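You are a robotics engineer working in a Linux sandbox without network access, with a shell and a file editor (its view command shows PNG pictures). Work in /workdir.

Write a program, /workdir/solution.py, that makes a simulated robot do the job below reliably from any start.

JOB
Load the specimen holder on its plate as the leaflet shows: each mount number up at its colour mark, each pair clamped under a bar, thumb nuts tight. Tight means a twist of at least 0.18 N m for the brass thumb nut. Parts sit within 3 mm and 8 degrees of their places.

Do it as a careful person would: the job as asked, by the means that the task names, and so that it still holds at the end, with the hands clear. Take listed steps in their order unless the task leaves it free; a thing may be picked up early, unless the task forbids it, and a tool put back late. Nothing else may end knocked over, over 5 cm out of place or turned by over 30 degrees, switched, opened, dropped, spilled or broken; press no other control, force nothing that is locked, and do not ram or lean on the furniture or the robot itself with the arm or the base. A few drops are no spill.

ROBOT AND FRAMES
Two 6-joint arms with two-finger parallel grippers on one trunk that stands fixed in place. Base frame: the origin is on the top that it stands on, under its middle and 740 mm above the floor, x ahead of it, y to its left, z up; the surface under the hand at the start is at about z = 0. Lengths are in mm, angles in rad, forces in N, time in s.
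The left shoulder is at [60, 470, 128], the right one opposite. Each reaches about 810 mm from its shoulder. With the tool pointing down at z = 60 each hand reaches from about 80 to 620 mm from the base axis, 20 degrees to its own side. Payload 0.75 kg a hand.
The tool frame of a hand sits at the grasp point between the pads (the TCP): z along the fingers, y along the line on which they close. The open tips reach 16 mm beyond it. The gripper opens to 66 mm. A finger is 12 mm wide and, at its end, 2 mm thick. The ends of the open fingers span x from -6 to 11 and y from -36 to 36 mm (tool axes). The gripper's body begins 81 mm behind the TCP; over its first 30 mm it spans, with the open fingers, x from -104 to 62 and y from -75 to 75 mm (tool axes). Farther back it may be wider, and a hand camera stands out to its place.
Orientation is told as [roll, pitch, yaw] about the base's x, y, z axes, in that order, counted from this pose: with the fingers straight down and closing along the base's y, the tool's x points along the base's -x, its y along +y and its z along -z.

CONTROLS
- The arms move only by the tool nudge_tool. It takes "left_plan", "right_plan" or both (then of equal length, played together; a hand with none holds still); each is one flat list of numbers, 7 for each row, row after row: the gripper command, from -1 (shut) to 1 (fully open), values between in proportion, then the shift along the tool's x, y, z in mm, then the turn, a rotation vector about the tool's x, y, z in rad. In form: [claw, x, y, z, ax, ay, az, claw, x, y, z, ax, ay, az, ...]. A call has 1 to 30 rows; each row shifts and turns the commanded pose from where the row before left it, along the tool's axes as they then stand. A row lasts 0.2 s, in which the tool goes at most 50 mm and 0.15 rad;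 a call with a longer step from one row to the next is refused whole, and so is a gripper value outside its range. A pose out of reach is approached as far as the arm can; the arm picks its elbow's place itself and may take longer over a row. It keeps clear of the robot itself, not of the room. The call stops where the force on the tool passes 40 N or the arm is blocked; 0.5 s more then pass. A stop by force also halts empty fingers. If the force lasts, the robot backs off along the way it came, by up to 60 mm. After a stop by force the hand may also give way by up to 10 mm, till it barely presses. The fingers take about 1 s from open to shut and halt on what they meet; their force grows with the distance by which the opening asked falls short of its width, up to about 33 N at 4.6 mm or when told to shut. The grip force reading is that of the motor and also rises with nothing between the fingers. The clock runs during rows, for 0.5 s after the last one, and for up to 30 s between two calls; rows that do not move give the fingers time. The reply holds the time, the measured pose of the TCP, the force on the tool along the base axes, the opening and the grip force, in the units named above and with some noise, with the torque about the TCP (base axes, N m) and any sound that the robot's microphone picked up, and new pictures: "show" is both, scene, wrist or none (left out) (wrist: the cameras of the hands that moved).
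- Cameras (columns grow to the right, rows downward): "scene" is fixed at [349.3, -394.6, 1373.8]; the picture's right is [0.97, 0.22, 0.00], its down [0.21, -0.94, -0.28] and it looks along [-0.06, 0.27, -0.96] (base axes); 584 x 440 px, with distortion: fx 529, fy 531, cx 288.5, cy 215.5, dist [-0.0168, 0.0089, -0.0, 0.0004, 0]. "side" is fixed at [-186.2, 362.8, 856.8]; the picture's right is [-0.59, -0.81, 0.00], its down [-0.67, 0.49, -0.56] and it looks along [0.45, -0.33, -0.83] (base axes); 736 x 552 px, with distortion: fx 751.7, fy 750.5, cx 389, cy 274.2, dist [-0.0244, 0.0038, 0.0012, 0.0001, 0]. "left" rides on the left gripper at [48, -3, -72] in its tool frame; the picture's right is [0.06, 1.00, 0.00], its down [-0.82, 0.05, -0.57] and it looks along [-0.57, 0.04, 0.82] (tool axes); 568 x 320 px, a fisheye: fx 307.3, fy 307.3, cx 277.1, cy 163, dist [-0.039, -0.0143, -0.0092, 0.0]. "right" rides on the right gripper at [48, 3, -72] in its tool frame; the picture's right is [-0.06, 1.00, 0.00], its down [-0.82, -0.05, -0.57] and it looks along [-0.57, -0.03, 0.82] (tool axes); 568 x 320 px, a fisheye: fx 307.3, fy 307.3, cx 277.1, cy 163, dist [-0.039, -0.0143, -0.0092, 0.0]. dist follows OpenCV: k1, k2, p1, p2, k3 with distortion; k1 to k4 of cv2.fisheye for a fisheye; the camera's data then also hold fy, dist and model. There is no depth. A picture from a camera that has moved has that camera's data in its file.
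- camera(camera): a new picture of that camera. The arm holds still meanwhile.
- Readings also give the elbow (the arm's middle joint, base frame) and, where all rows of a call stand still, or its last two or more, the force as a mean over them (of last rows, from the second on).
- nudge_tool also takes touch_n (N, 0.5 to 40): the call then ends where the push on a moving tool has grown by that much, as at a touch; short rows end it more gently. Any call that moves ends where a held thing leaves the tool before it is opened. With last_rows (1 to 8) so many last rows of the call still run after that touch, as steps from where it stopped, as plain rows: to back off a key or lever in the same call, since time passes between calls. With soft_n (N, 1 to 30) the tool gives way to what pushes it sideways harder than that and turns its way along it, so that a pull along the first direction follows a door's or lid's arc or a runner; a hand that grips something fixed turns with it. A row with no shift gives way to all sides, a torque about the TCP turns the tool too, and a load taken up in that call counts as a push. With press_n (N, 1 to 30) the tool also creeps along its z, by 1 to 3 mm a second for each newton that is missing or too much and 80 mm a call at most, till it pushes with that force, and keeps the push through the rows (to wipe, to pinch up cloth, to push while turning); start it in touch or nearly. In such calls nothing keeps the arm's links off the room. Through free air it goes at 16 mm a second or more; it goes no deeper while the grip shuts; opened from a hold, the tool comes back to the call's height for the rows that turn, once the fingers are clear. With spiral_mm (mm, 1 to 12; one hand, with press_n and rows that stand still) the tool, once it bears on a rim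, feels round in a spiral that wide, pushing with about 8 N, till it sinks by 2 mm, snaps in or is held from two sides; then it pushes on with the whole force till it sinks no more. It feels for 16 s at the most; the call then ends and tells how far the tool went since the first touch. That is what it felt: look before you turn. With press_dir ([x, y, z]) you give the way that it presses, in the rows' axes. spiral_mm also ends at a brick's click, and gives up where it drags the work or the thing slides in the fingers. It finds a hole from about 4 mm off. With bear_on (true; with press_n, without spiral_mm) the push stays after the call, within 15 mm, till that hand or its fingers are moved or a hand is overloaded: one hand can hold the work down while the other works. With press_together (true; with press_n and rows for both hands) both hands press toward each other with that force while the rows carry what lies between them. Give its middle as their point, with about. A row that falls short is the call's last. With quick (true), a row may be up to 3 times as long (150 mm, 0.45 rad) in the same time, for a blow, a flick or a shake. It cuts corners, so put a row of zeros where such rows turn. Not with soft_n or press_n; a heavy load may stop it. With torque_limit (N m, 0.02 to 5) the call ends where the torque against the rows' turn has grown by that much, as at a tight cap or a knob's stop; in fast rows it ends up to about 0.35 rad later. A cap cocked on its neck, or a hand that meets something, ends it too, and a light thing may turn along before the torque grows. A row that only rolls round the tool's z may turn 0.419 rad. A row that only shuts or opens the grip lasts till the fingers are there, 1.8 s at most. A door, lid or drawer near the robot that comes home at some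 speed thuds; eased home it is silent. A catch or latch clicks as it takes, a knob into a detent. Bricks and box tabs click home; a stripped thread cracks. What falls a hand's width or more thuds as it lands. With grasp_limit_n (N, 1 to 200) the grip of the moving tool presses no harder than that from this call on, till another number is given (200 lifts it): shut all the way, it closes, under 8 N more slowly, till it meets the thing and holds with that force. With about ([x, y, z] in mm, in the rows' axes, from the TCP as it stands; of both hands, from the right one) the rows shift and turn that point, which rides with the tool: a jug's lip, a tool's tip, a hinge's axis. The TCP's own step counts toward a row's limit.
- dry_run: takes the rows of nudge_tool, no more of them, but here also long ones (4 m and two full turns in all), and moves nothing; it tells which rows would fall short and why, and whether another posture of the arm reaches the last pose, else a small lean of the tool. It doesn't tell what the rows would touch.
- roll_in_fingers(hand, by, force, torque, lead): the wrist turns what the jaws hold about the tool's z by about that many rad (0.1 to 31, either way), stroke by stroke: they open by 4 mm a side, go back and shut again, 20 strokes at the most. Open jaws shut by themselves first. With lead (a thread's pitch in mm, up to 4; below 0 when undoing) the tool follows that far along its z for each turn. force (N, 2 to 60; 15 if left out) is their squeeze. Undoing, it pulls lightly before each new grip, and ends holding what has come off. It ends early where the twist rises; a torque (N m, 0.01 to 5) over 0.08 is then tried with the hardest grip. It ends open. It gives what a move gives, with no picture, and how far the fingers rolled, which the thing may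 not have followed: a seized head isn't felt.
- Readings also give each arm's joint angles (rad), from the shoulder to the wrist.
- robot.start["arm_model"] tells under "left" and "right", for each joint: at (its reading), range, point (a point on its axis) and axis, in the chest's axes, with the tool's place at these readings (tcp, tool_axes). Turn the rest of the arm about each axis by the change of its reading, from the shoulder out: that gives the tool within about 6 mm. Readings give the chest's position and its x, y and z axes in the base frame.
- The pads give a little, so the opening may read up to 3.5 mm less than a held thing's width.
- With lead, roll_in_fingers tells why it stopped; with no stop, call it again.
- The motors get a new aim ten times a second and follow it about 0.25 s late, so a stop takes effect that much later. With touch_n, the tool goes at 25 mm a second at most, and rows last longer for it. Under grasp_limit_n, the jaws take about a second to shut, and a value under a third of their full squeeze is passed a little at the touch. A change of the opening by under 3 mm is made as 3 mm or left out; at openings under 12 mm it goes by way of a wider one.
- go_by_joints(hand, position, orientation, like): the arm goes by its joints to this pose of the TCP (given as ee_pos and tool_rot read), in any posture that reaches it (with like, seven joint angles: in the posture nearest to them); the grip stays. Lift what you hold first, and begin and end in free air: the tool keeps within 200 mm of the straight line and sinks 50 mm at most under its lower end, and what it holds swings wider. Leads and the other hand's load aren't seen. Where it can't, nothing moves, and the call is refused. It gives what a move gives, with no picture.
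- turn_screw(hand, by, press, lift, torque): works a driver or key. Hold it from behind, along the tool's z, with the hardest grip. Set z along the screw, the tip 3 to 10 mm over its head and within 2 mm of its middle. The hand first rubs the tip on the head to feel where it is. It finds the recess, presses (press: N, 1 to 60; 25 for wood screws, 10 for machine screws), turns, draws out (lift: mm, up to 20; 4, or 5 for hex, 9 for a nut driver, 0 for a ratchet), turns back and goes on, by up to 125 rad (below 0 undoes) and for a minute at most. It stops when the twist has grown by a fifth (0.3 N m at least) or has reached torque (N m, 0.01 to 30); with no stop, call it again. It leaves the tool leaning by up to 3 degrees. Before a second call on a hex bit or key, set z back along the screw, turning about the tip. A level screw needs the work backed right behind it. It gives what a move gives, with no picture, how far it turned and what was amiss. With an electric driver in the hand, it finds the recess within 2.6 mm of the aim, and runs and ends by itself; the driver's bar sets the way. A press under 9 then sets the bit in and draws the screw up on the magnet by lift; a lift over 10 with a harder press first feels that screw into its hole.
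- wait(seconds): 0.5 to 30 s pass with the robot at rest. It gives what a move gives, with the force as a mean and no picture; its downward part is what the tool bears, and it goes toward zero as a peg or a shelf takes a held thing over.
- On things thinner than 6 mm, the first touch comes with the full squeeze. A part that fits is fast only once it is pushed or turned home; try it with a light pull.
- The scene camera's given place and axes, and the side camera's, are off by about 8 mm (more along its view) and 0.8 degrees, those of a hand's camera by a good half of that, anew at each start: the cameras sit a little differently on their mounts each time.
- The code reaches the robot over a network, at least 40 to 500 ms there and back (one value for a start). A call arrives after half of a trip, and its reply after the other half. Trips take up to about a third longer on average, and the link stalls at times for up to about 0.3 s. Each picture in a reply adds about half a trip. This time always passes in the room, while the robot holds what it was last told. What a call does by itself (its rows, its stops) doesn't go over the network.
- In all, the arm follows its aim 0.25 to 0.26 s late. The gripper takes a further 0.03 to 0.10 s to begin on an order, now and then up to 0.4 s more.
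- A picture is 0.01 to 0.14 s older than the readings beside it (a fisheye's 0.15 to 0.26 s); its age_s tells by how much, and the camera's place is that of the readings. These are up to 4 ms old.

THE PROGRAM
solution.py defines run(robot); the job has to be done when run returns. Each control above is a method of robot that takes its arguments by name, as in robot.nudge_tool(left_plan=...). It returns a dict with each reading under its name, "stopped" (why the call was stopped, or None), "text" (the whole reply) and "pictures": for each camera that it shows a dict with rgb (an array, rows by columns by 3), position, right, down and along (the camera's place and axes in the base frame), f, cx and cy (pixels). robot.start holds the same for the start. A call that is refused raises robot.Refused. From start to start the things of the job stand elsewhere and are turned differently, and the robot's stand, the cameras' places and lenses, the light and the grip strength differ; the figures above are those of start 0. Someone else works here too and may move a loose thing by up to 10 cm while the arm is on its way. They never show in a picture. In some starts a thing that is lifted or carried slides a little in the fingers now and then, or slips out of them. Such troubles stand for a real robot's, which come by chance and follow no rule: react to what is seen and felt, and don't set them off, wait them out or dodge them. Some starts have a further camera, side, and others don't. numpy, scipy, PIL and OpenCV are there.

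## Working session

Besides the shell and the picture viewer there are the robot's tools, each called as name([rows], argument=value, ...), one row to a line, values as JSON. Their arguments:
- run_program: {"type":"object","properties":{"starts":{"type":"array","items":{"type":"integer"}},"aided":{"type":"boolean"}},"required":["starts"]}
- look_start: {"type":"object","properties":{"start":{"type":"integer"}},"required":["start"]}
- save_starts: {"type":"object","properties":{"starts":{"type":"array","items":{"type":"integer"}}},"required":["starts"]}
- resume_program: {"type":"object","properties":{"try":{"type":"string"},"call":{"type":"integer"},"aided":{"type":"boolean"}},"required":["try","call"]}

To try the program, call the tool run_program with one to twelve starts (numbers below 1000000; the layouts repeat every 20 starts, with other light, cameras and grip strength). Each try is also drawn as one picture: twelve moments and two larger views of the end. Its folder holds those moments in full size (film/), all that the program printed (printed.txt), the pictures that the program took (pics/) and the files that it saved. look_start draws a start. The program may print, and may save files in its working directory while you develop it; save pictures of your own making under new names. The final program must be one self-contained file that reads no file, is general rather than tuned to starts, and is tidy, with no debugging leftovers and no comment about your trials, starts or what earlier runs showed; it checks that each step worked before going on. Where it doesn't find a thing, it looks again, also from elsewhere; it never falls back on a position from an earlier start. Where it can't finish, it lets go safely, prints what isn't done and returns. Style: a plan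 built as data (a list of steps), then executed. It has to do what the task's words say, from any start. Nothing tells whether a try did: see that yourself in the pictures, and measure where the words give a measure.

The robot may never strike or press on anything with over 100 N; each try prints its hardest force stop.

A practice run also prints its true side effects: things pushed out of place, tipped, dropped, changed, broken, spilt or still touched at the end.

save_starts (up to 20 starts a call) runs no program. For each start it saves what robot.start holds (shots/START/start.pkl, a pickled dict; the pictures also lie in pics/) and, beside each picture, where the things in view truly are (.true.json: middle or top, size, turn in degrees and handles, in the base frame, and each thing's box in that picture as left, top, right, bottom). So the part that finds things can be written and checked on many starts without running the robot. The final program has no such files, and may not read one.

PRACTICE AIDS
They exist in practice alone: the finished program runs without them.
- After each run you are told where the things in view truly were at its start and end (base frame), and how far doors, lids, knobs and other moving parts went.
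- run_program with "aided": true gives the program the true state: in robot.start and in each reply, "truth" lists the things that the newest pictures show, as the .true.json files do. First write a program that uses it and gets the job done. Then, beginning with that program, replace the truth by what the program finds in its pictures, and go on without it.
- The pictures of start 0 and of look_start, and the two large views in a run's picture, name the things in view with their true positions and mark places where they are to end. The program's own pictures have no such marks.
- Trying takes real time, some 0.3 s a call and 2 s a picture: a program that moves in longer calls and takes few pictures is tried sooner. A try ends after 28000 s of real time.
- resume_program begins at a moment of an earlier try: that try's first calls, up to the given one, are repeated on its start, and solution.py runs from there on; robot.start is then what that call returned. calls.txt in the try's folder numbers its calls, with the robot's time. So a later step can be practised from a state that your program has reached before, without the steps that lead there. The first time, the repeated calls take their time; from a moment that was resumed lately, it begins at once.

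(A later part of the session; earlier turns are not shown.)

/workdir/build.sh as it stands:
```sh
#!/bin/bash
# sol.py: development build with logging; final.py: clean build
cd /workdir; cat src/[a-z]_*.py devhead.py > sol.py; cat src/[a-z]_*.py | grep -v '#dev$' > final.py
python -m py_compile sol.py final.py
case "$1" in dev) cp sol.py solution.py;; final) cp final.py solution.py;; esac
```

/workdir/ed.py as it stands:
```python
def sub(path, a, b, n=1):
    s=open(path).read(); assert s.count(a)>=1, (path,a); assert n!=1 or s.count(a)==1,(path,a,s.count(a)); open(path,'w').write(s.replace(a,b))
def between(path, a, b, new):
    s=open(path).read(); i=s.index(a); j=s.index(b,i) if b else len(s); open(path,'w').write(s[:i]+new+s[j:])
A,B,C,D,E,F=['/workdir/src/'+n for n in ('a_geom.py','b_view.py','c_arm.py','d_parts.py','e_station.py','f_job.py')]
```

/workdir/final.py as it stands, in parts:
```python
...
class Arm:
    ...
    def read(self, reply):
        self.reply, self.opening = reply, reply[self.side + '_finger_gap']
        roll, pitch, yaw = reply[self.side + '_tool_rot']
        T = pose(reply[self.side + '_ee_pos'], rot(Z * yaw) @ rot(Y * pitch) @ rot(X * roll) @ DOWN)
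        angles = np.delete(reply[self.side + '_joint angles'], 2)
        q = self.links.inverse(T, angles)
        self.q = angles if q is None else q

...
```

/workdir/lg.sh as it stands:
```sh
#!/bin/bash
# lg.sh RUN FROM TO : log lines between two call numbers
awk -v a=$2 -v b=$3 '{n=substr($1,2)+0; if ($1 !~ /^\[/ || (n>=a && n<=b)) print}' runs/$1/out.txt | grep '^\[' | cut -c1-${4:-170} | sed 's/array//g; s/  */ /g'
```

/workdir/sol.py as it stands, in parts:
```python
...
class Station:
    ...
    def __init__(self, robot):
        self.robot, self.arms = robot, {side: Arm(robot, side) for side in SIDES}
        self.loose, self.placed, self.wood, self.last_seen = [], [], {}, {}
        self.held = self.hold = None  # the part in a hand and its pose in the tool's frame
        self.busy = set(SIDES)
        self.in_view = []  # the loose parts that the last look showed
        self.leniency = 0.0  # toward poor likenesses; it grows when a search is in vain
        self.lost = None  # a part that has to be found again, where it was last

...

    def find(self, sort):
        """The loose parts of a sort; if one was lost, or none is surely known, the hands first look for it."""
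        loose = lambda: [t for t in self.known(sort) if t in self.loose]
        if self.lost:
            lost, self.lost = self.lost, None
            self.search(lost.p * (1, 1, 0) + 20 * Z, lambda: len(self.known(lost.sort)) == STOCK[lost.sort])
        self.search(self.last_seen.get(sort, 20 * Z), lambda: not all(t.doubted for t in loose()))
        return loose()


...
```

```bash
cd /workdir; ./lg.sh 039_start3012 132 215 200 | grep -v "  look\|crossed\|lower\|host" | head -60
```

```text
[132 0] STEP green mount 1 into its pocket
[132 0] MARK
[134 324] look right 113 0.96 [-0.1 0.51 -0.17] [-0.16 -0.05 -0.05]
[138 344] prodded [1.05 0.18 6.39] [2.2, 2.3, 0.5] ('true', ([ 0., -44., 41.]), -174.0, 25)
[141 351] look right 94 0.9 [ 1.01 0.6 -0.94] [-0.12 0.08 0.01]
[141 351] found mount green [ -1.72 -43.3 43.28] 26 0.83
[141 351] choose right [ -1.72 -43.3 43.28] 26 hand 16 lean 40 [ -20. -140. 23.]
[143 367] look right 140 0.91 [0.02 0.26 0. ] [0.17 0.02 0. ]
[143 367] pick mount green [ 0.1 -45.65 42.5 ] 0.86 change [ 1.82 -2.34 -0.78] [ 2.16 -1.39 1.59] ('true', ([ 0., -44., 41.]), -174.0, 25)
[148 374] at [0.12 1.17 0.35]
[149 376] gripped 28.0 33.3
[151 380] DROP mount [ 0.03 -44.38 90.6 ]
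[151 380] TROUBLE injected drop None
[153 384] STEP green mount 1 into its pocket
[153 384] MARK
[155 390] look right 99 0.89 [-0.44 0.82 -0.68] [-0.2 -0.13 0.15]
[155 390] found mount green [ -1.79 -43.43 44.2 ] 32 0.8
[155 390] choose right [ -1.79 -43.43 44.2 ] 32 hand 18 lean 50 [ -65. -140. 23.]
[157 404] look right 144 0.94 [-0.15 0.19 0.24] [ 0.13 0.02 -0.03]
[159 411] look right 102 0.9 [ 0.87 0.93 -0.9 ] [-0.19 -0.02 0.01]
[161 419] look right 148 0.95 [0.16 0.21 0.11] [ 0.09 0.04 -0.05]
[161 419] pick mount green [ 0.44 -45.32 44.17] 0.77 change [ 2.23 -1.9 -0.03] [-2.91 -2.66 1.37] ('true', ([ 0., -44., 41.]), -176.0, 31)
[165 425] at [ 0.35 -0.91 -0.13]
[166 426] gripped 28.3 33.2
[169 436] loose [ 0.01 -0.21 -1.14] [ 0.22 -4.07 -0.53] ('true-hold', ([-2.54, 1. , 4.22]), 4)
[169 436] held [0.73, 0.6] [-0.65 0.04 -0.14] [ 0.07 -3.45 -0.18] at [ 0.35 0.04 11.26]
[169 436] look right 78 0.98 [-0.09 -0.11 0.55] [-0.33 -0.15 0.17]
[172 441] set down [ -64.34 -139.32 24.88] 0 ('true', ([ -68., -140., 23.]), -88.0, 1)
[175 444] look right 72 0.96 [-0.81 -0.57 1.06] [-0.12 -0.37 0.14]
[175 444] choose right [ -68.78 -139.13 22.97] 0 hand 0 lean 0 False
[178 455] look right 56 0.98 [-0.96 0.14 -0.53] [ 0.07 -0.21 0.07]
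[178 455] pick mount green [ -67.79 -139.46 23. ] 0.87 change [ 0.99 -0.34 0.03] [ 0. -0. 0.02] ('true', ([ -68., -140., 23.]), -88.0, 0)
[180 459] at [-0.21 -0.54 0.16]
[181 460] gripped 28.3 33.0
[183 464] loose [-0.54 -0.03 0.94] [-0.06 1.1 -0. ] ('true-hold', ([0.52, 0.88, 0.69]), 0)
[183 464] held [0.89, 0.84] [-0.27 -0.02 0.31] [-0.2 0.85 -0. ] at [ 0.6 0.03 17.72]
[183 464] look right 112 0.89 [1.62 0.7 0.27] [-0.1 0.45 0.06]
[185 466] loose [-0.35 0.08 1.87] [ 0.26 0.06 -0.01] ('true-hold', ([0.9 , 0.07, 0.87]), 1)
[185 466] held [0.8, 0.84] [-0.35 0.08 1.87] [ 0.26 0.06 -0.01] at [ 0.25 0.1 19.58]
[185 466] look right 94 0.87 [2.34 0.62 0.64] [-0. 0.63 0.08]
[193 477] look right 111 0.92 [2. 0.39 0.33] [-0.01 0.61 0.07]
[193 477] sits mount 39 0.8 [-0.01 -0.41 0.14] [0.72 0.21 0.12] ('true', ([ 0., -46., 38.]), -87.0, 0)
[193 477] STEP green mount 2 into its pocket
[193 477] MARK
[195 482] look right 201 0.99 [-1.16 0.2 -0.74] [-0.05 -0.17 -0.15]
[197 488] look right 119 0.94 [-0.9 -0.16 0.06] [ 0.21 -0.06 0.04]
[197 488] found mount green [ -57.85 -278.48 22.98] 0 0.93
[200 499] look right 137 0.93 [ 0.25 -0.13 0.56] [0.02 0.01 0.07]
[202 506] look right 169 0.98 [-1.23 0.87 -0.41] [-0.1 -0.09 -0.12]
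[204 508] look right 206 0.96 [-0.72 2.32 -0.85] [-0.27 -0.1 -0.14]
[206 511] look right 158 0.94 [-0.25 2.43 3.3 ] [0.26 0.46 0.07]
[206 511] found mount green [ -56.7 -277.09 22.97] 0 0.94
[208 514] look right 189 0.97 [-0.91 0.99 0.4 ] [-0.06 0.04 -0.06]
[210 518] look right 124 0.98 [ 0.3 0.68 -0.26] [-0.16 -0.01 -0.09]
[212 520] look right 125 0.95 [-0.06 1.76 -1.1 ] [-0.31 -0.15 -0.19]
[214 524] look right 158 0.93 [0.28 0.55 0.07] [-0.07 0.05 -0.06]
```

```bash
cd /workdir && python - <<'E'
from ed import *
sub(F,"""                    self.leniency = 0.0
                except""","""                    self.start_afresh()
                except""")
sub(E,"""    def find(self, sort):""","""    def start_afresh(self):
        \"\"\"Drops the doubts and allowances that a troubled step has left.\"\"\"
        self.leniency = 0.0
        for thing in self.loose:
            thing.doubted = False

    def find(self, sort):""")
E
./build.sh dev; cp -r src bak/src_040
```

```text
(no output)
```

run_program(starts=[3002,1014,1003,3012,4005,4016], aided=true)

```text
start 3002: the program ran to its end; ended at 570 s after 255 calls; force stops 0; side effects: none; picture: runs/040_start3002/film.png
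truly, at the start (base frame, mm): six-place holder disc middle [320.0, 160.0, 41.0], turned -90.0 degrees; red bolt section mount middle [255.0, -179.0, 23.0], turned 81.0 degrees; red bolt section mount middle [407.0, -284.0, 23.0], turned -54.0 degrees; mount clamp bar middle [265.0, 300.0, 25.0], turned -90.0 degrees; green bolt section mount middle [405.0, -206.0, 23.0], turned 85.0 degrees; green bolt section mount middle [305.0, -290.0, 23.0], turned -103.0 degrees; mount clamp bar middle [320.0, 300.0, 25.0], turned -90.0 degrees; black bolt section mount middle [360.0, -175.0, 23.0], turned -90.0 degrees; black bolt section mount middle [270.0, -235.0, 23.0], turned -90.0 degrees; mount clamp bar middle [375.0, 300.0, 25.0], turned -90.0 degrees; brass thumb nut middle [267.0, -377.0, 20.0], turned 158.0 degrees; brass thumb nut middle [331.0, -418.0, 20.0], turned -153.0 degrees; brass thumb nut middle [378.0, -424.0, 20.0], turned 177.0 degrees; loading plate middle [320.0, -35.0, 26.0], turned -90.0 degrees; specimen holder work board middle [310.0, -35.0, 10.0], turned -90.0 degrees; specimen holder leaflet middle [545.0, -35.0, 133.0], turned -90.0 degrees
truly, at the end (base frame, mm): six-place holder disc middle [320.0, -36.0, 45.0], turned -90.0 degrees; red bolt section mount middle [282.0, -58.0, 38.0], turned -66.0 degrees; red bolt section mount middle [281.0, -13.0, 38.0], turned 36.0 degrees; mount clamp bar middle [265.0, 300.0, 25.0], turned -90.0 degrees; green bolt section mount middle [359.0, -58.0, 38.0], turned 81.0 degrees; green bolt section mount middle [320.0, -81.0, 38.0], turned -129.0 degrees; mount clamp bar middle [320.0, 300.0, 25.0], turned -90.0 degrees; black bolt section mount middle [320.0, 10.0, 38.0], turned -132.0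 degrees; black bolt section mount middle [359.0, -13.0, 38.0], turned -134.0 degrees; mount clamp bar middle [375.0, 300.0, 25.0], turned -90.0 degrees; brass thumb nut middle [267.0, -377.0, 20.0], turned 158.0 degrees; brass thumb nut middle [331.0, -418.0, 20.0], turned -153.0 degrees; brass thumb nut middle [378.0, -424.0, 20.0], turned 177.0 degrees; orange cloth middle [279.0, -532.0, 22.0], its own corners [[346.0, -505.0, 17.0], [326.0, -617.0, 22.0], [333.0, -561.0, 52.0], [242.0, -446.0, 1.0]], 22% lying open; loading plate middle [320.0, -35.0, 26.0], turned -90.0 degrees; specimen holder work board middle [310.0, -35.0, 10.0], turned -90.0 degrees
red mount 1 into its pocket: injected drop
red mount 2 into its pocket: injected drop
green mount 1 into its pocket: injected drop
green mount 2 into its pocket: injected drop
black mount 1 into its pocket: injected drop
black mount 2 into its pocket: injected drop

start 1014: the program ran to its end; ended at 768 s after 378 calls; force stops 0; side effects: none; picture: runs/040_start1014/film.png
truly, at the start (base frame, mm): six-place holder disc middle [320.0, 160.0, 41.0], turned -90.0 degrees; red bolt section mount middle [270.0, -175.0, 23.0], turned -90.0 degrees; red bolt section mount middle [455.0, -301.0, 11.0], turned 29.0 degrees; mount clamp bar middle [265.0, 300.0, 25.0], turned -90.0 degrees; green bolt section mount middle [390.0, -226.0, 23.0], turned 6.0 degrees; green bolt section mount middle [298.0, -295.0, 23.0], turned 176.0 degrees; mount clamp bar middle [320.0, 300.0, 25.0], turned -90.0 degrees; black bolt section mount middle [360.0, -175.0, 23.0], turned -90.0 degrees; black bolt section mount middle [288.0, -235.0, 23.0], turned 151.0 degrees; mount clamp bar middle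 [375.0, 300.0, 25.0], turned -90.0 degrees; brass thumb nut middle [293.0, -406.0, 20.0], turned 0.0 degrees; brass thumb nut middle [320.0, -365.0, 20.0], turned -90.0 degrees; brass thumb nut middle [451.0, -425.0, 10.0], turned 93.0 degrees; loading plate middle [320.0, -35.0, 26.0], turned -90.0 degrees; specimen holder work board middle [310.0, -35.0, 10.0], turned -90.0 degrees; specimen holder leaflet middle [545.0, -35.0, 133.0], turned -90.0 degrees
truly, at the end (base frame, mm): six-place holder disc middle [320.0, -36.0, 45.0], turned -90.0 degrees; red bolt section mount middle [282.0, -13.0, 38.0], turned -45.0 degrees; red bolt section mount middle [281.0, -58.0, 38.0], turned -90.0 degrees; mount clamp bar middle [282.0, -36.0, 54.0], turned -90.0 degrees; green bolt section mount middle [359.0, -59.0, 38.0], turned -43.0 degrees; green bolt section mount middle [320.0, -81.0, 38.0], turned -167.0 degrees; mount clamp bar middle [340.0, -70.0, 54.0], turned 30.0 degrees; black bolt section mount middle [359.0, -13.0, 38.0], turned -136.0 degrees; black bolt section mount middle [321.0, 9.0, 38.0], turned -132.0 degrees; mount clamp bar middle [340.0, -2.0, 54.0], turned -30.0 degrees; brass thumb nut middle [340.0, -70.0, 72.0], turned -93.0 degrees; brass thumb nut middle [281.0, -36.0, 72.0], turned 177.0 degrees; brass thumb nut middle [340.0, -2.0, 72.0], turned 177.0 degrees; orange cloth middle [279.0, -532.0, 22.0], its own corners [[346.0, -505.0, 17.0], [326.0, -617.0, 22.0], [333.0, -561.0, 52.0], [242.0, -446.0, 1.0]], 22% lying open; loading plate middle [320.0, -36.0, 26.0], turned -90.0 degrees; specimen holder work board middle [310.0, -35.0, 10.0], turned -90.0 degrees
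disc onto the pins: injected drop
green mount 2 into its pocket: injected drop
bar over the green pair: injected drop
bar over the black pair: injected drop
nut onto the stud over the red pair: injected drop
nut onto the stud over the green pair: injected drop

start 1003: the program ran to its end; ended at 989 s after 457 calls; force stops 0; side effects: none; picture: runs/040_start1003/film.png
truly, at the start (base frame, mm): six-place holder disc middle [320.0, 160.0, 41.0], turned -90.0 degrees; red bolt section mount middle [264.0, -168.0, 23.0], turned -166.0 degrees; red bolt section mount middle [427.0, -307.0, 23.0], turned 118.0 degrees; mount clamp bar middle [265.0, 300.0, 25.0], turned -90.0 degrees; green bolt section mount middle [359.0, -206.0, 23.0], turned 12.0 degrees; green bolt section mount middle [305.0, -309.0, 23.0], turned -115.0 degrees; mount clamp bar middle [320.0, 300.0, 25.0], turned -90.0 degrees; black bolt section mount middle [366.0, -157.0, 23.0], turned -7.0 degrees; black bolt section mount middle [296.0, -226.0, 23.0], turned -77.0 degrees; mount clamp bar middle [375.0, 300.0, 25.0], turned -90.0 degrees; brass thumb nut middle [214.0, -372.0, 20.0], turned -61.0 degrees; brass thumb nut middle [336.0, -393.0, 20.0], turned 100.0 degrees; brass thumb nut middle [409.0, -448.0, 13.0], turned -2.0 degrees; loading plate middle [320.0, -35.0, 26.0], turned -90.0 degrees; specimen holder work board middle [310.0, -35.0, 10.0], turned -90.0 degrees; specimen holder leaflet middle [545.0, -35.0, 133.0], turned -90.0 degrees
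truly, at the end (base frame, mm): six-place holder disc middle [320.0, -35.0, 45.0], turned -90.0 degrees; red bolt section mount middle [281.0, -13.0, 38.0], turned -120.0 degrees; red bolt section mount middle [281.0, -58.0, 38.0], turned -154.0 degrees; mount clamp bar middle [281.0, -35.0, 54.0], turned -89.0 degrees; green bolt section mount middle [359.0, -57.0, 38.0], turned -124.0 degrees; green bolt section mount middle [320.0, -80.0, 38.0], turned -84.0 degrees; mount clamp bar middle [340.0, -1.0, 54.0], turned -29.0 degrees; black bolt section mount middle [320.0, 10.0, 38.0], turned -52.0 degrees; black bolt section mount middle [359.0, -13.0, 38.0], turned -124.0 degrees; mount clamp bar middle [339.0, -69.0, 54.0], turned -150.0 degrees; brass thumb nut middle [339.0, -69.0, 72.0], turned 119.0 degrees; brass thumb nut middle [281.0, -35.0, 72.0], turned 58.0 degrees; brass thumb nut middle [339.0, -2.0, 72.0], turned -30.0 degrees; orange cloth middle [279.0, -532.0, 22.0], its own corners [[346.0, -505.0, 17.0], [326.0, -617.0, 22.0], [333.0, -561.0, 52.0], [242.0, -446.0, 1.0]], 22% lying open; loading plate middle [320.0, -35.0, 26.0], turned -90.0 degrees; specimen holder work board middle [310.0, -35.0, 10.0], turned -90.0 degrees
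disc onto the pins: injected drop
green mount 2 into its pocket: injected drop
bar over the red pair: injected drop
bar over the green pair: injected drop
nut onto the stud over the red pair: injected drop
nut onto the stud over the black pair: injected drop

start 3012: the program ran to its end; ended at 574 s after 271 calls; force stops 0; side effects: none; picture: runs/040_start3012/film.png
truly, at the start (base frame, mm): six-place holder disc middle [320.0, 160.0, 41.0], turned -90.0 degrees; red bolt section mount middle [270.0, -175.0, 23.0], turned -90.0 degrees; red bolt section mount middle [360.0, -295.0, 23.0], turned -90.0 degrees; mount clamp bar middle [265.0, 300.0, 25.0], turned -90.0 degrees; green bolt section mount middle [366.0, -248.0, 23.0], turned 156.0 degrees; green bolt section mount middle [262.0, -312.0, 23.0], turned -157.0 degrees; mount clamp bar middle [320.0, 300.0, 25.0], turned -90.0 degrees; black bolt section mount middle [398.0, -186.0, 23.0], turned 22.0 degrees; black bolt section mount middle [251.0, -228.0, 23.0], turned 129.0 degrees; mount clamp bar middle [375.0, 300.0, 25.0], turned -90.0 degrees; brass thumb nut middle [236.0, -379.0, 20.0], turned -60.0 degrees; brass thumb nut middle [344.0, -400.0, 20.0], turned -114.0 degrees; brass thumb nut middle [417.0, -399.0, 20.0], turned 34.0 degrees; loading plate middle [320.0, -35.0, 26.0], turned -90.0 degrees; specimen holder work board middle [310.0, -35.0, 10.0], turned -90.0 degrees; specimen holder leaflet middle [545.0, -35.0, 133.0], turned -90.0 degrees
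truly, at the end (base frame, mm): six-place holder disc middle [320.0, -35.0, 45.0], turned -90.0 degrees; red bolt section mount middle [282.0, -57.0, 38.0], turned -71.0 degrees; red bolt section mount middle [281.0, -13.0, 38.0], turned -23.0 degrees; mount clamp bar middle [265.0, 300.0, 25.0], turned -90.0 degrees; green bolt section mount middle [320.0, -81.0, 38.0], turned 179.0 degrees; green bolt section mount middle [360.0, -57.0, 38.0], turned -178.0 degrees; mount clamp bar middle [320.0, 300.0, 25.0], turned -90.0 degrees; black bolt section mount middle [321.0, 10.0, 38.0], turned 22.0 degrees; black bolt section mount middle [360.0, -13.0, 38.0], turned -169.0 degrees; mount clamp bar middle [375.0, 300.0, 25.0], turned -90.0 degrees; brass thumb nut middle [236.0, -379.0, 20.0], turned -60.0 degrees; brass thumb nut middle [344.0, -400.0, 20.0], turned -114.0 degrees; brass thumb nut middle [417.0, -399.0, 20.0], turned 34.0 degrees; orange cloth middle [279.0, -532.0, 22.0], its own corners [[346.0, -505.0, 17.0], [326.0, -617.0, 22.0], [333.0, -561.0, 52.0], [242.0, -446.0, 1.0]], 22% lying open; loading plate middle [320.0, -35.0, 26.0], turned -90.0 degrees; specimen holder work board middle [310.0, -35.0, 10.0], turned -90.0 degrees
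red mount 1 into its pocket: injected drop
red mount 2 into its pocket: injected drop
green mount 1 into its pocket: injected drop
green mount 2 into its pocket: injected drop
black mount 1 into its pocket: injected drop
black mount 2 into its pocket: injected drop

start 4005: the program ran to its end; ended at 908 s after 405 calls; force stops 0; side effects: none; picture: runs/040_start4005/film.png
truly, at the start (base frame, mm): six-place holder disc middle [320.0, 160.0, 41.0], turned -90.0 degrees; red bolt section mount middle [270.0, -175.0, 23.0], turned -90.0 degrees; red bolt section mount middle [360.0, -295.0, 23.0], turned -90.0 degrees; mount clamp bar middle [265.0, 300.0, 25.0], turned -90.0 degrees; green bolt section mount middle [360.0, -235.0, 23.0], turned -90.0 degrees; green bolt section mount middle [251.0, -287.0, 23.0], turned -24.0 degrees; mount clamp bar middle [320.0, 300.0, 25.0], turned -90.0 degrees; black bolt section mount middle [412.0, -173.0, 23.0], turned -158.0 degrees; black bolt section mount middle [270.0, -235.0, 23.0], turned -90.0 degrees; mount clamp bar middle [375.0, 300.0, 25.0], turned -90.0 degrees; brass thumb nut middle [285.0, -361.0, 20.0], turned 71.0 degrees; brass thumb nut middle [336.0, -416.0, 20.0], turned 94.0 degrees; brass thumb nut middle [408.0, -320.0, 20.0], turned -90.0 degrees; orange cloth middle [279.0, -532.0, 22.0], its own corners [[346.0, -505.0, 17.0], [326.0, -617.0, 22.0], [333.0, -561.0, 52.0], [242.0, -446.0, 1.0]], 22% lying open; specimen holder leaflet middle [545.0, -35.0, 133.0], turned -90.0 degrees; loading plate middle [320.0, -35.0, 26.0], turned -90.0 degrees
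truly, at the end (base frame, mm): six-place holder disc middle [321.0, -34.0, 45.0], turned -90.0 degrees; red bolt section mount middle [281.0, -57.0, 38.0], turned -61.0 degrees; red bolt section mount middle [281.0, -12.0, 38.0], turned 157.0 degrees; mount clamp bar middle [281.0, -35.0, 54.0], turned -89.0 degrees; green bolt section mount middle [321.0, -79.0, 38.0], turned -61.0 degrees; green bolt section mount middle [359.0, -57.0, 38.0], turned -55.0 degrees; mount clamp bar middle [340.0, -68.0, 54.0], turned -149.0 degrees; black bolt section mount middle [320.0, 11.0, 38.0], turned 116.0 degrees; black bolt section mount middle [360.0, -12.0, 38.0], turned -8.0 degrees; mount clamp bar middle [340.0, -1.0, 54.0], turned -30.0 degrees; brass thumb nut middle [340.0, -68.0, 72.0], turned -83.0 degrees; brass thumb nut middle [340.0, -1.0, 72.0], turned 54.0 degrees; brass thumb nut middle [282.0, -34.0, 72.0], turned -167.0 degrees; orange cloth middle [279.0, -532.0, 22.0], its own corners [[346.0, -505.0, 17.0], [326.0, -617.0, 22.0], [333.0, -561.0, 52.0], [242.0, -446.0, 1.0]], 22% lying open; loading plate middle [320.0, -35.0, 26.0], turned -90.0 degrees; specimen holder work board middle [310.0, -35.0, 10.0], turned -90.0 degrees
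red mount 1 into its pocket: it is not at its place
nut onto the stud over the red pair: injected drop
nut onto the stud over the red pair: injected drop
nut onto the stud over the green pair: injected drop
nut onto the stud over the green pair: injected drop
nut onto the stud over the black pair: injected drop
nut onto the stud over the black pair: injected drop

start 4016: the program ran to its end; ended at 993 s after 437 calls; force stops 0; side effects: none; picture: runs/040_start4016/film.png
truly, at the start (base frame, mm): six-place holder disc middle [320.0, 260.0, 41.0], turned -90.0 degrees; red bolt section mount middle [250.0, -75.0, 23.0], turned 22.0 degrees; red bolt section mount middle [453.0, -228.0, 17.0], turned 38.0 degrees; mount clamp bar middle [265.0, 400.0, 25.0], turned -90.0 degrees; green bolt section mount middle [362.0, -156.0, 23.0], turned -21.0 degrees; green bolt section mount middle [300.0, -217.0, 23.0], turned 163.0 degrees; mount clamp bar middle [320.0, 400.0, 25.0], turned -90.0 degrees; black bolt section mount middle [360.0, -75.0, 23.0], turned -90.0 degrees; black bolt section mount middle [270.0, -135.0, 23.0], turned -90.0 degrees; mount clamp bar middle [375.0, 400.0, 25.0], turned -90.0 degrees; brass thumb nut middle [242.0, -268.0, 20.0], turned -78.0 degrees; brass thumb nut middle [329.0, -314.0, 20.0], turned 37.0 degrees; brass thumb nut middle [442.0, -350.0, 13.0], turned -167.0 degrees; orange cloth middle [279.0, -432.0, 22.0], its own corners [[346.0, -405.0, 17.0], [326.0, -517.0, 22.0], [333.0, -461.0, 52.0], [242.0, -346.0, 1.0]], 22% lying open; loading plate middle [320.0, 65.0, 26.0], turned -90.0 degrees; specimen holder leaflet middle [545.0, 65.0, 133.0], turned -90.0 degrees
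truly, at the end (base frame, mm): six-place holder disc middle [320.0, 65.0, 45.0], turned -90.0 degrees; red bolt section mount middle [281.0, 87.0, 38.0], turned 23.0 degrees; red bolt section mount middle [280.0, 43.0, 38.0], turned 106.0 degrees; mount clamp bar middle [339.0, 31.0, 54.0], turned 28.0 degrees; green bolt section mount middle [319.0, 20.0, 38.0], turned -69.0 degrees; green bolt section mount middle [359.0, 41.0, 38.0], turned -136.0 degrees; mount clamp bar middle [339.0, 98.0, 54.0], turned -32.0 degrees; black bolt section mount middle [359.0, 87.0, 38.0], turned 131.0 degrees; black bolt section mount middle [320.0, 109.0, 38.0], turned -18.0 degrees; mount clamp bar middle [281.0, 65.0, 54.0], turned -91.0 degrees; brass thumb nut middle [281.0, 65.0, 72.0], turned -66.0 degrees; brass thumb nut middle [339.0, 31.0, 72.0], turned -39.0 degrees; brass thumb nut middle [340.0, 98.0, 72.0], turned 146.0 degrees; orange cloth middle [279.0, -432.0, 22.0], its own corners [[346.0, -405.0, 17.0], [326.0, -517.0, 22.0], [333.0, -461.0, 52.0], [242.0, -346.0, 1.0]], 22% lying open; specimen holder work board middle [310.0, 65.0, 10.0], turned -90.0 degrees; loading plate middle [320.0, 65.0, 26.0], turned -90.0 degrees
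nut onto the stud over the red pair: injected drop
nut onto the stud over the red pair: injected drop
nut onto the stud over the green pair: injected drop
nut onto the stud over the green pair: injected drop
nut onto the stud over the black pair: injected drop
nut onto the stud over the black pair: injected drop
```

```bash
cd /workdir; for r in runs/040_*; do echo $r $(grep "sits" $r/out.txt | sed "s/.*, \([0-9]*\))$/\1/" | tr '\n' ' '); done; n=$(grep -m1 "TROUBLE it is not" runs/040_start4005/out.txt | sed 's/^\[\([0-9]*\).*/\1/'); ./lg.sh 040_start4005 $((n-24)) $((n+8)) 200 | grep -v "  look\|crossed" | head -50
```

```text
runs/040_start1003 0 0 0 0 0 0 0 0 0 0 0 0 0
runs/040_start1014 0 0 0 0 0 0 0 0 0 0 0 0 0
runs/040_start3002 0 146 0 0 0 0 0
runs/040_start3012 0 0 0 0 0 0 0
runs/040_start4005 0 33 33 33 33 0 0 0 0 0 0 0 0 0 0 0 0
runs/040_start4016 0 0 0 0 0 0 0 0 0 0 0 0 0
[72 184] lower 4 [ 0.08 0.13 10.42] [ 0.35 -0.18 -0.17] [-2.4, -3.1, 13.8]
[73 188] wiggled 2 [-0.01 0.14 10.34] [-1.2, -3.5, 11.6]
[74 193] wiggled 3.5 [ 0.08 0.75 10.1 ] [-1.3, -4.0, 12.2]
[75 197] wiggled 5 [0.26 1.04 9.49] [-2.2, -4.7, 9.0]
[78 201] loose [ 1.36 -0.04 13.38] [ 0.41 -5.54 0.04] ('true-hold', ([-2.19, 0.11, 6.89]), 30)
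[78 201] held [0.31, 0.54] [ 1.36 -0.04 13.38] [ 0.41 -5.54 0.04] at [ 1.92 0.31 29.66]
[78 201] look right 80 0.75 [2.12 0.73 1.15] [-0.53 0.55 0.24]
[78 201] host 270 0.9 [0.51 0.29 0.72] [0.06 0.05 0.18]
[81 204] loose [0.23 0.08 1.44] [0.23 2.61 0.04] ('true-hold', ([-3.15, 0.41, -5.63]), 36)
[81 204] held [0.57, 0.52] [0.27 0.11 0.04] [0.18 0.61 0.05] at [ 2.19 0.42 29.7 ]
[81 204] look right 82 0.93 [2.31 0.95 1.39] [-0.73 0.66 0.48]
[81 204] host 262 0.94 [0.83 0.31 0.84] [-0. 0.16 0.18]
[82 206] lower 17 [ 0.44 1.47 17.85] [ 0.04 -0.25 0.08] [2.8, 6.8, -0.1]
[83 208] lower 14.5 [-0.88 -0.32 11.25] [-0.04 0.03 0.16] [2.9, 6.7, -0.7]
[84 209] lower 12.5 [-0.59 -0.34 12.96] [-0.1 0. -0.03] [-2.4, -3.3, -1.8]
[85 210] lower 4 [-0.57 0.03 2.95] [-0.08 0.14 0.01] [0.5, 0.7, 1.4]
[86 212] lower -4 [ 0.28 -1.89 -2.73] [-0.09 0.01 -0.23] [-0.5, -1.5, 10.7]
[89 216] look right 95 0.87 [1.43 1.1 0.55] [-0.64 0.39 0.34]
[89 216] host 278 0.94 [0.66 0.63 1.04] [-0.07 0.14 -0.16]
[89 216] sits mount 37 0.7 [ 1.34 -3.07 1.42] [ 2.6 1.36 -0.17] ('true', ([-39., 25., 41.]), -6.0, 33)
[91 223] look right 125 0.94 [-1.78 -0.31 -1.08] [-0.05 -0.33 -0.09]
[91 223] host 409 0.95 [0.25 0.55 1.1 ] [-0.1 0.15 -0.18]
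[91 223] sits mount 16 0.28 [ 0.46 -1.72 -0.78] [-1.1 0.2 0.33] ('true', ([-39., 25., 41.]), -6.0, 33)
[93 229] look right 125 0.86 [ 1.45 -0.39 -0.11] [0.07 0.47 0.04]
[93 229] host 394 0.94 [0.55 0.87 1.01] [-0.03 0.1 -0.09]
[93 229] sits mount 19 0.4 [-0.23 3.73 -0.15] [-0.32 0.26 -0.02] ('true', ([-39., 25., 41.]), -6.0, 33)
[96 241] look right 122 0.9 [ 0.47 -0.82 -0.26] [0.15 0.08 0. ]
[96 241] host 321 0.92 [0.44 0.26 0.68] [-0.05 0.2 -0.11]
[96 241] sits mount 27 0.47 [ 0.32 -0.56 2.87] [-0.38 0.35 -0.59] ('true', ([-39., 25., 41.]), -6.0, 33)
[96 241] TROUBLE it is not at its place (([-39.11, 22.75, 38. ]), ('true', ([-39., 25., 41.]), -6.0, 33))
[98 244] STEP red mount 1 into its pocket
[98 244] MARK
[100 250] look right 134 0.94 [-1.46 0.38 -0.95] [-0.19 -0.34 -0.13]
[100 250] found mount red [-41.02 25.07 44.17] 32 0.82
[100 250] choose left [-41.02 25.07 44.17] 32 hand 22 lean 10 False
[103 265] look left 119 0.97 [ 0.67 -0.25 0.24] [ 0.07 0.21 -0.01]
[103 265] pick mount red [-40.5 29.49 44.06] 0.82 change [ 0.52 4.42 -0.12] [ 4.21 5.81 -4.15] ('true', ([-39., 25., 41.]), -6.0, 33)
```

```bash
cd /workdir && ./lg.sh 040_start4005 60 77 200 | grep -v "  look\|crossed" | head -30; echo; n=$(grep -m1 "sits.* 146)" runs/040_start3002/out.txt | sed 's/^\[\([0-9]*\).*/\1/'); ./lg.sh 040_start3002 $((n-14)) $((n+4)) 200 | grep -v "  look\|crossed" | head -30
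```

```text
[61 164] at [-0.3 0.31 0.43]
[62 166] gripped 28.6 24.5
[64 173] loose [0.6 0.34 0.54] [-0.05 1.22 0. ] ('true-hold', ([ 1.53, 0.57, -0.3 ]), 1)
[64 173] held [0.94, 0.88] [0.71 0.33 0.28] [-0.07 1.1 0.01] at [ 0.1 0.29 16.68]
[64 173] look right 79 0.89 [3.28 0.8 1.16] [-0.36 0.92 0.12]
[64 173] host 268 0.9 [ 0.43 -0.4 0.67] [0.11 0.12 0.01]
[67 177] loose [ 0.47 0.06 -0.41] [ 0.08 -2.46 0.01] ('true-hold', ([ 0.75, 0.31, -0.26]), 1)
[67 177] held [0.88, 0.9] [ 0.47 0.06 -0.41] [ 0.08 -2.46 0.01] at [ 0.57 0.36 16.28]
[67 177] look right 79 0.83 [1.83 0.6 1.1 ] [-0.36 0.43 0.24]
[67 177] host 265 0.95 [ 0.4 -0.73 0.55] [0.11 0.14 0.03]
[68 179] lower 17 [ 0.9 -1.12 16.27] [-0.19 0.18 -0.45] [-1.8, -3.6, -1.2]
[69 180] lower 14.5 [-0.36 0.33 16.37] [-0.07 -0.19 0.13] [0.6, 2.3, 0.1]
[70 181] lower 12.5 [-0.4 1.16 11.54] [ 0.1 -0.13 0.15] [-0.4, -0.6, 1.0]
[71 183] lower 11.5 [-0.02 -0.61 11.55] [-0.08 0.23 -0.14] [2.4, 3.7, -0.7]
[72 184] lower 4 [ 0.08 0.13 10.42] [ 0.35 -0.18 -0.17] [-2.4, -3.1, 13.8]
[73 188] wiggled 2 [-0.01 0.14 10.34] [-1.2, -3.5, 11.6]
[74 193] wiggled 3.5 [ 0.08 0.75 10.1 ] [-1.3, -4.0, 12.2]
[75 197] wiggled 5 [0.26 1.04 9.49] [-2.2, -4.7, 9.0]

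[78 198] gripped 28.6 27.8
[81 206] loose [-0.44 -0.03 0.3 ] [ 0.28 0.82 -0.01] ('true-hold', ([-73.69, 155.29, 69.25]), 146)
[81 206] held [0.88, 0.82] [-0.38 -0.02 0.12] [ 0.26 0.71 -0. ] at [ 0.21 -0.01 18.6 ]
[81 206] look right 74 0.84 [1.2 0.02 0.47] [-0.05 0.33 0.07]
[81 206] host 240 0.9 [ 0.35 -0.31 0.36] [0.14 0.03 0.05]
[84 209] loose [ 0.47 0.05 -0.48] [-0.26 -2.13 -0.02] ('true-hold', ([-69.9 , 156.15, 42.01]), 146)
[84 209] held [0.89, 0.83] [ 0.38 0.05 -0.21] [-0.19 -1.72 -0. ] at [ 0.6 0.04 18.39]
[84 209] look right 74 0.96 [2.41 0.28 1.2 ] [-0.39 0.78 0.05]
[84 209] host 236 0.95 [ 0.39 -0.49 0.41] [0.24 0.12 0. ]
[85 210] lower 17 [-0.12 -0.08 16.72] [-0.29 0.01 -0.14] [-1.2, -3.2, -0.5]
[86 211] lower 14.5 [-0.28 0.2 13.25] [-0.03 -0.05 0.48] [2.6, 4.3, -0.8]
[87 212] lower 12.5 [-0.59 -0.1 12.05] [-0.03 -0.04 0.24] [1.7, 2.2, -0.2]
[88 213] lower 4 [-0.49 0.16 4.87] [0.18 0.04 0.04] [0.1, 1.7, 1.3]
[89 215] lower -4 [-0.18 0.45 -0.53] [ 0.18 0.04 -0.09] [-0.9, -0.9, 9.3]
[92 218] look right 94 0.92 [1.44 1.47 1.49] [-0.65 0.37 0.32]
[92 218] host 256 0.96 [ 0.45 -0.47 0.46] [ 0.23 0.17 -0. ]
[92 218] sits mount 47 0.96 [-0.01 0.37 -0.24] [0.07 1.21 0.27] ('true', ([-207., 50., 17.]), 30.0, 146)
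[92 218] STEP red mount 2 into its pocket
[92 218] MARK
[92 218] choose right [-218.51 24.49 10.96] 180 hand 40 lean 140 [ -65. -140. 23.]
[94 238] look right 13 0.93 [-0.9 0. 0.62] [-0.09 0.08 -0.13]
[94 238] reversed red [-218.18 24.11 10.55] ('true', ([-207., 50., 17.]), 30.0, 146)
[94 238] pick mount red [-218.18 24.11 10.55] 0.83 change [ 0.33 -0.38 -0.42] [ -1.43 -178.17 0.8 ] ('true', ([-207., 50., 17.]), 30.0, 146)
[94 238] choose right [-218.18 24.11 10.55] 2 hand 22 lean 20 False
```

```bash
cd /workdir && ./build.sh dev && wc -l final.py && awk 'length>120{print FILENAME":"FNR": "length": "$0}' final.py; python -m pyflakes final.py 2>&1 | head; python - <<'E'
import ast,re,collections
src=open('/workdir/final.py').read(); t=ast.parse(src)
names=collections.Counter(re.findall(r'[A-Za-z_]\w*',src))
defs=set()
for n in ast.walk(t):
    if isinstance(n,(ast.FunctionDef,ast.ClassDef)): defs.add(n.name)
    if isinstance(n,ast.Name) and isinstance(n.ctx,ast.Store): defs.add(n.id)
    if isinstance(n,ast.Attribute) and isinstance(n.ctx,ast.Store): defs.add(n.attr)
    if isinstance(n,ast.arg): defs.add(n.arg)
    if isinstance(n,ast.alias): defs.add(n.asname or n.name)
print([d for d in defs if names[d]<2])
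# locals that are stored but never loaded
for f in ast.walk(t):
    if isinstance(f,ast.FunctionDef):
        st={n.id for n in ast.walk(f) if isinstance(n,ast.Name) and isinstance(n.ctx,ast.Store)}|{a.arg for a in f.args.args}
        ld={n.id for n in ast.walk(f) if isinstance(n,ast.Name) and isinstance(n.ctx,ast.Load)}
        u=st-ld-{'_','self'}
        if u: print(f.name,u)
E
head -12 final.py
```

```text
1975 final.py
final.py:717: 122:                      (blocks[1], gap(self.rough_base, self.base), spread(np.array([20, 20, 5]), np.array([0.5, 0.5, 2]))),
final.py:1126: 121:     x, y = np.meshgrid(*(np.arange(-250, 251, 2.0) + middle for middle in np.clip(view.eye[:2], (-80, -320), (80, 320))))
final.py:1323: 128:             explained = lambda: [t for t in self.others() if t.colour == sort[1] and (t not in self.loose or t in self.in_view)]
final.py:1430: 122:             'bar': Handling(16, 1.5, 5, 17, 180, 180, makeshifts=((-9, 0), (9, 0), (-17, 0), (17, 0), (-24, 0), (24, 0))),
final.py:1508: 122:         """The ways for an arm to take a part, the best first: strain, tool pose in the part's frame, lean to its axis."""
final.py:1564: 126:         """The least strain of leaving a part where one of the takers reaches it, and the spot, if that is under the bound."""
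final.py:1567: 127:             stretch = min((other.stretch(shifted(hand_pose(spot[:3, 3]), Z * 60)) for other in takers if not askew), default=0)
final.py:1851: 124:         """Opens the fingers round a nut on its stud, winds the wrist back and takes the nut again at a spot of the pads."""
final.py:1890: 122:         """Turns a nut down stroke by stroke, and then takes it anew and twists it till it has often enough been tight."""
python3.13: No module named pyflakes
['predicted', 'leg']
look {'predicted'}
fetch {'leg'}
line_up {'attempt'}
insert {'attempt'}
recover {'attempt'}
import itertools
from collections import Counter
from contextlib import suppress
from dataclasses import dataclass, field
from functools import cache, cached_property

import cv2
import numpy as np

cv2.setNumThreads(1)
```

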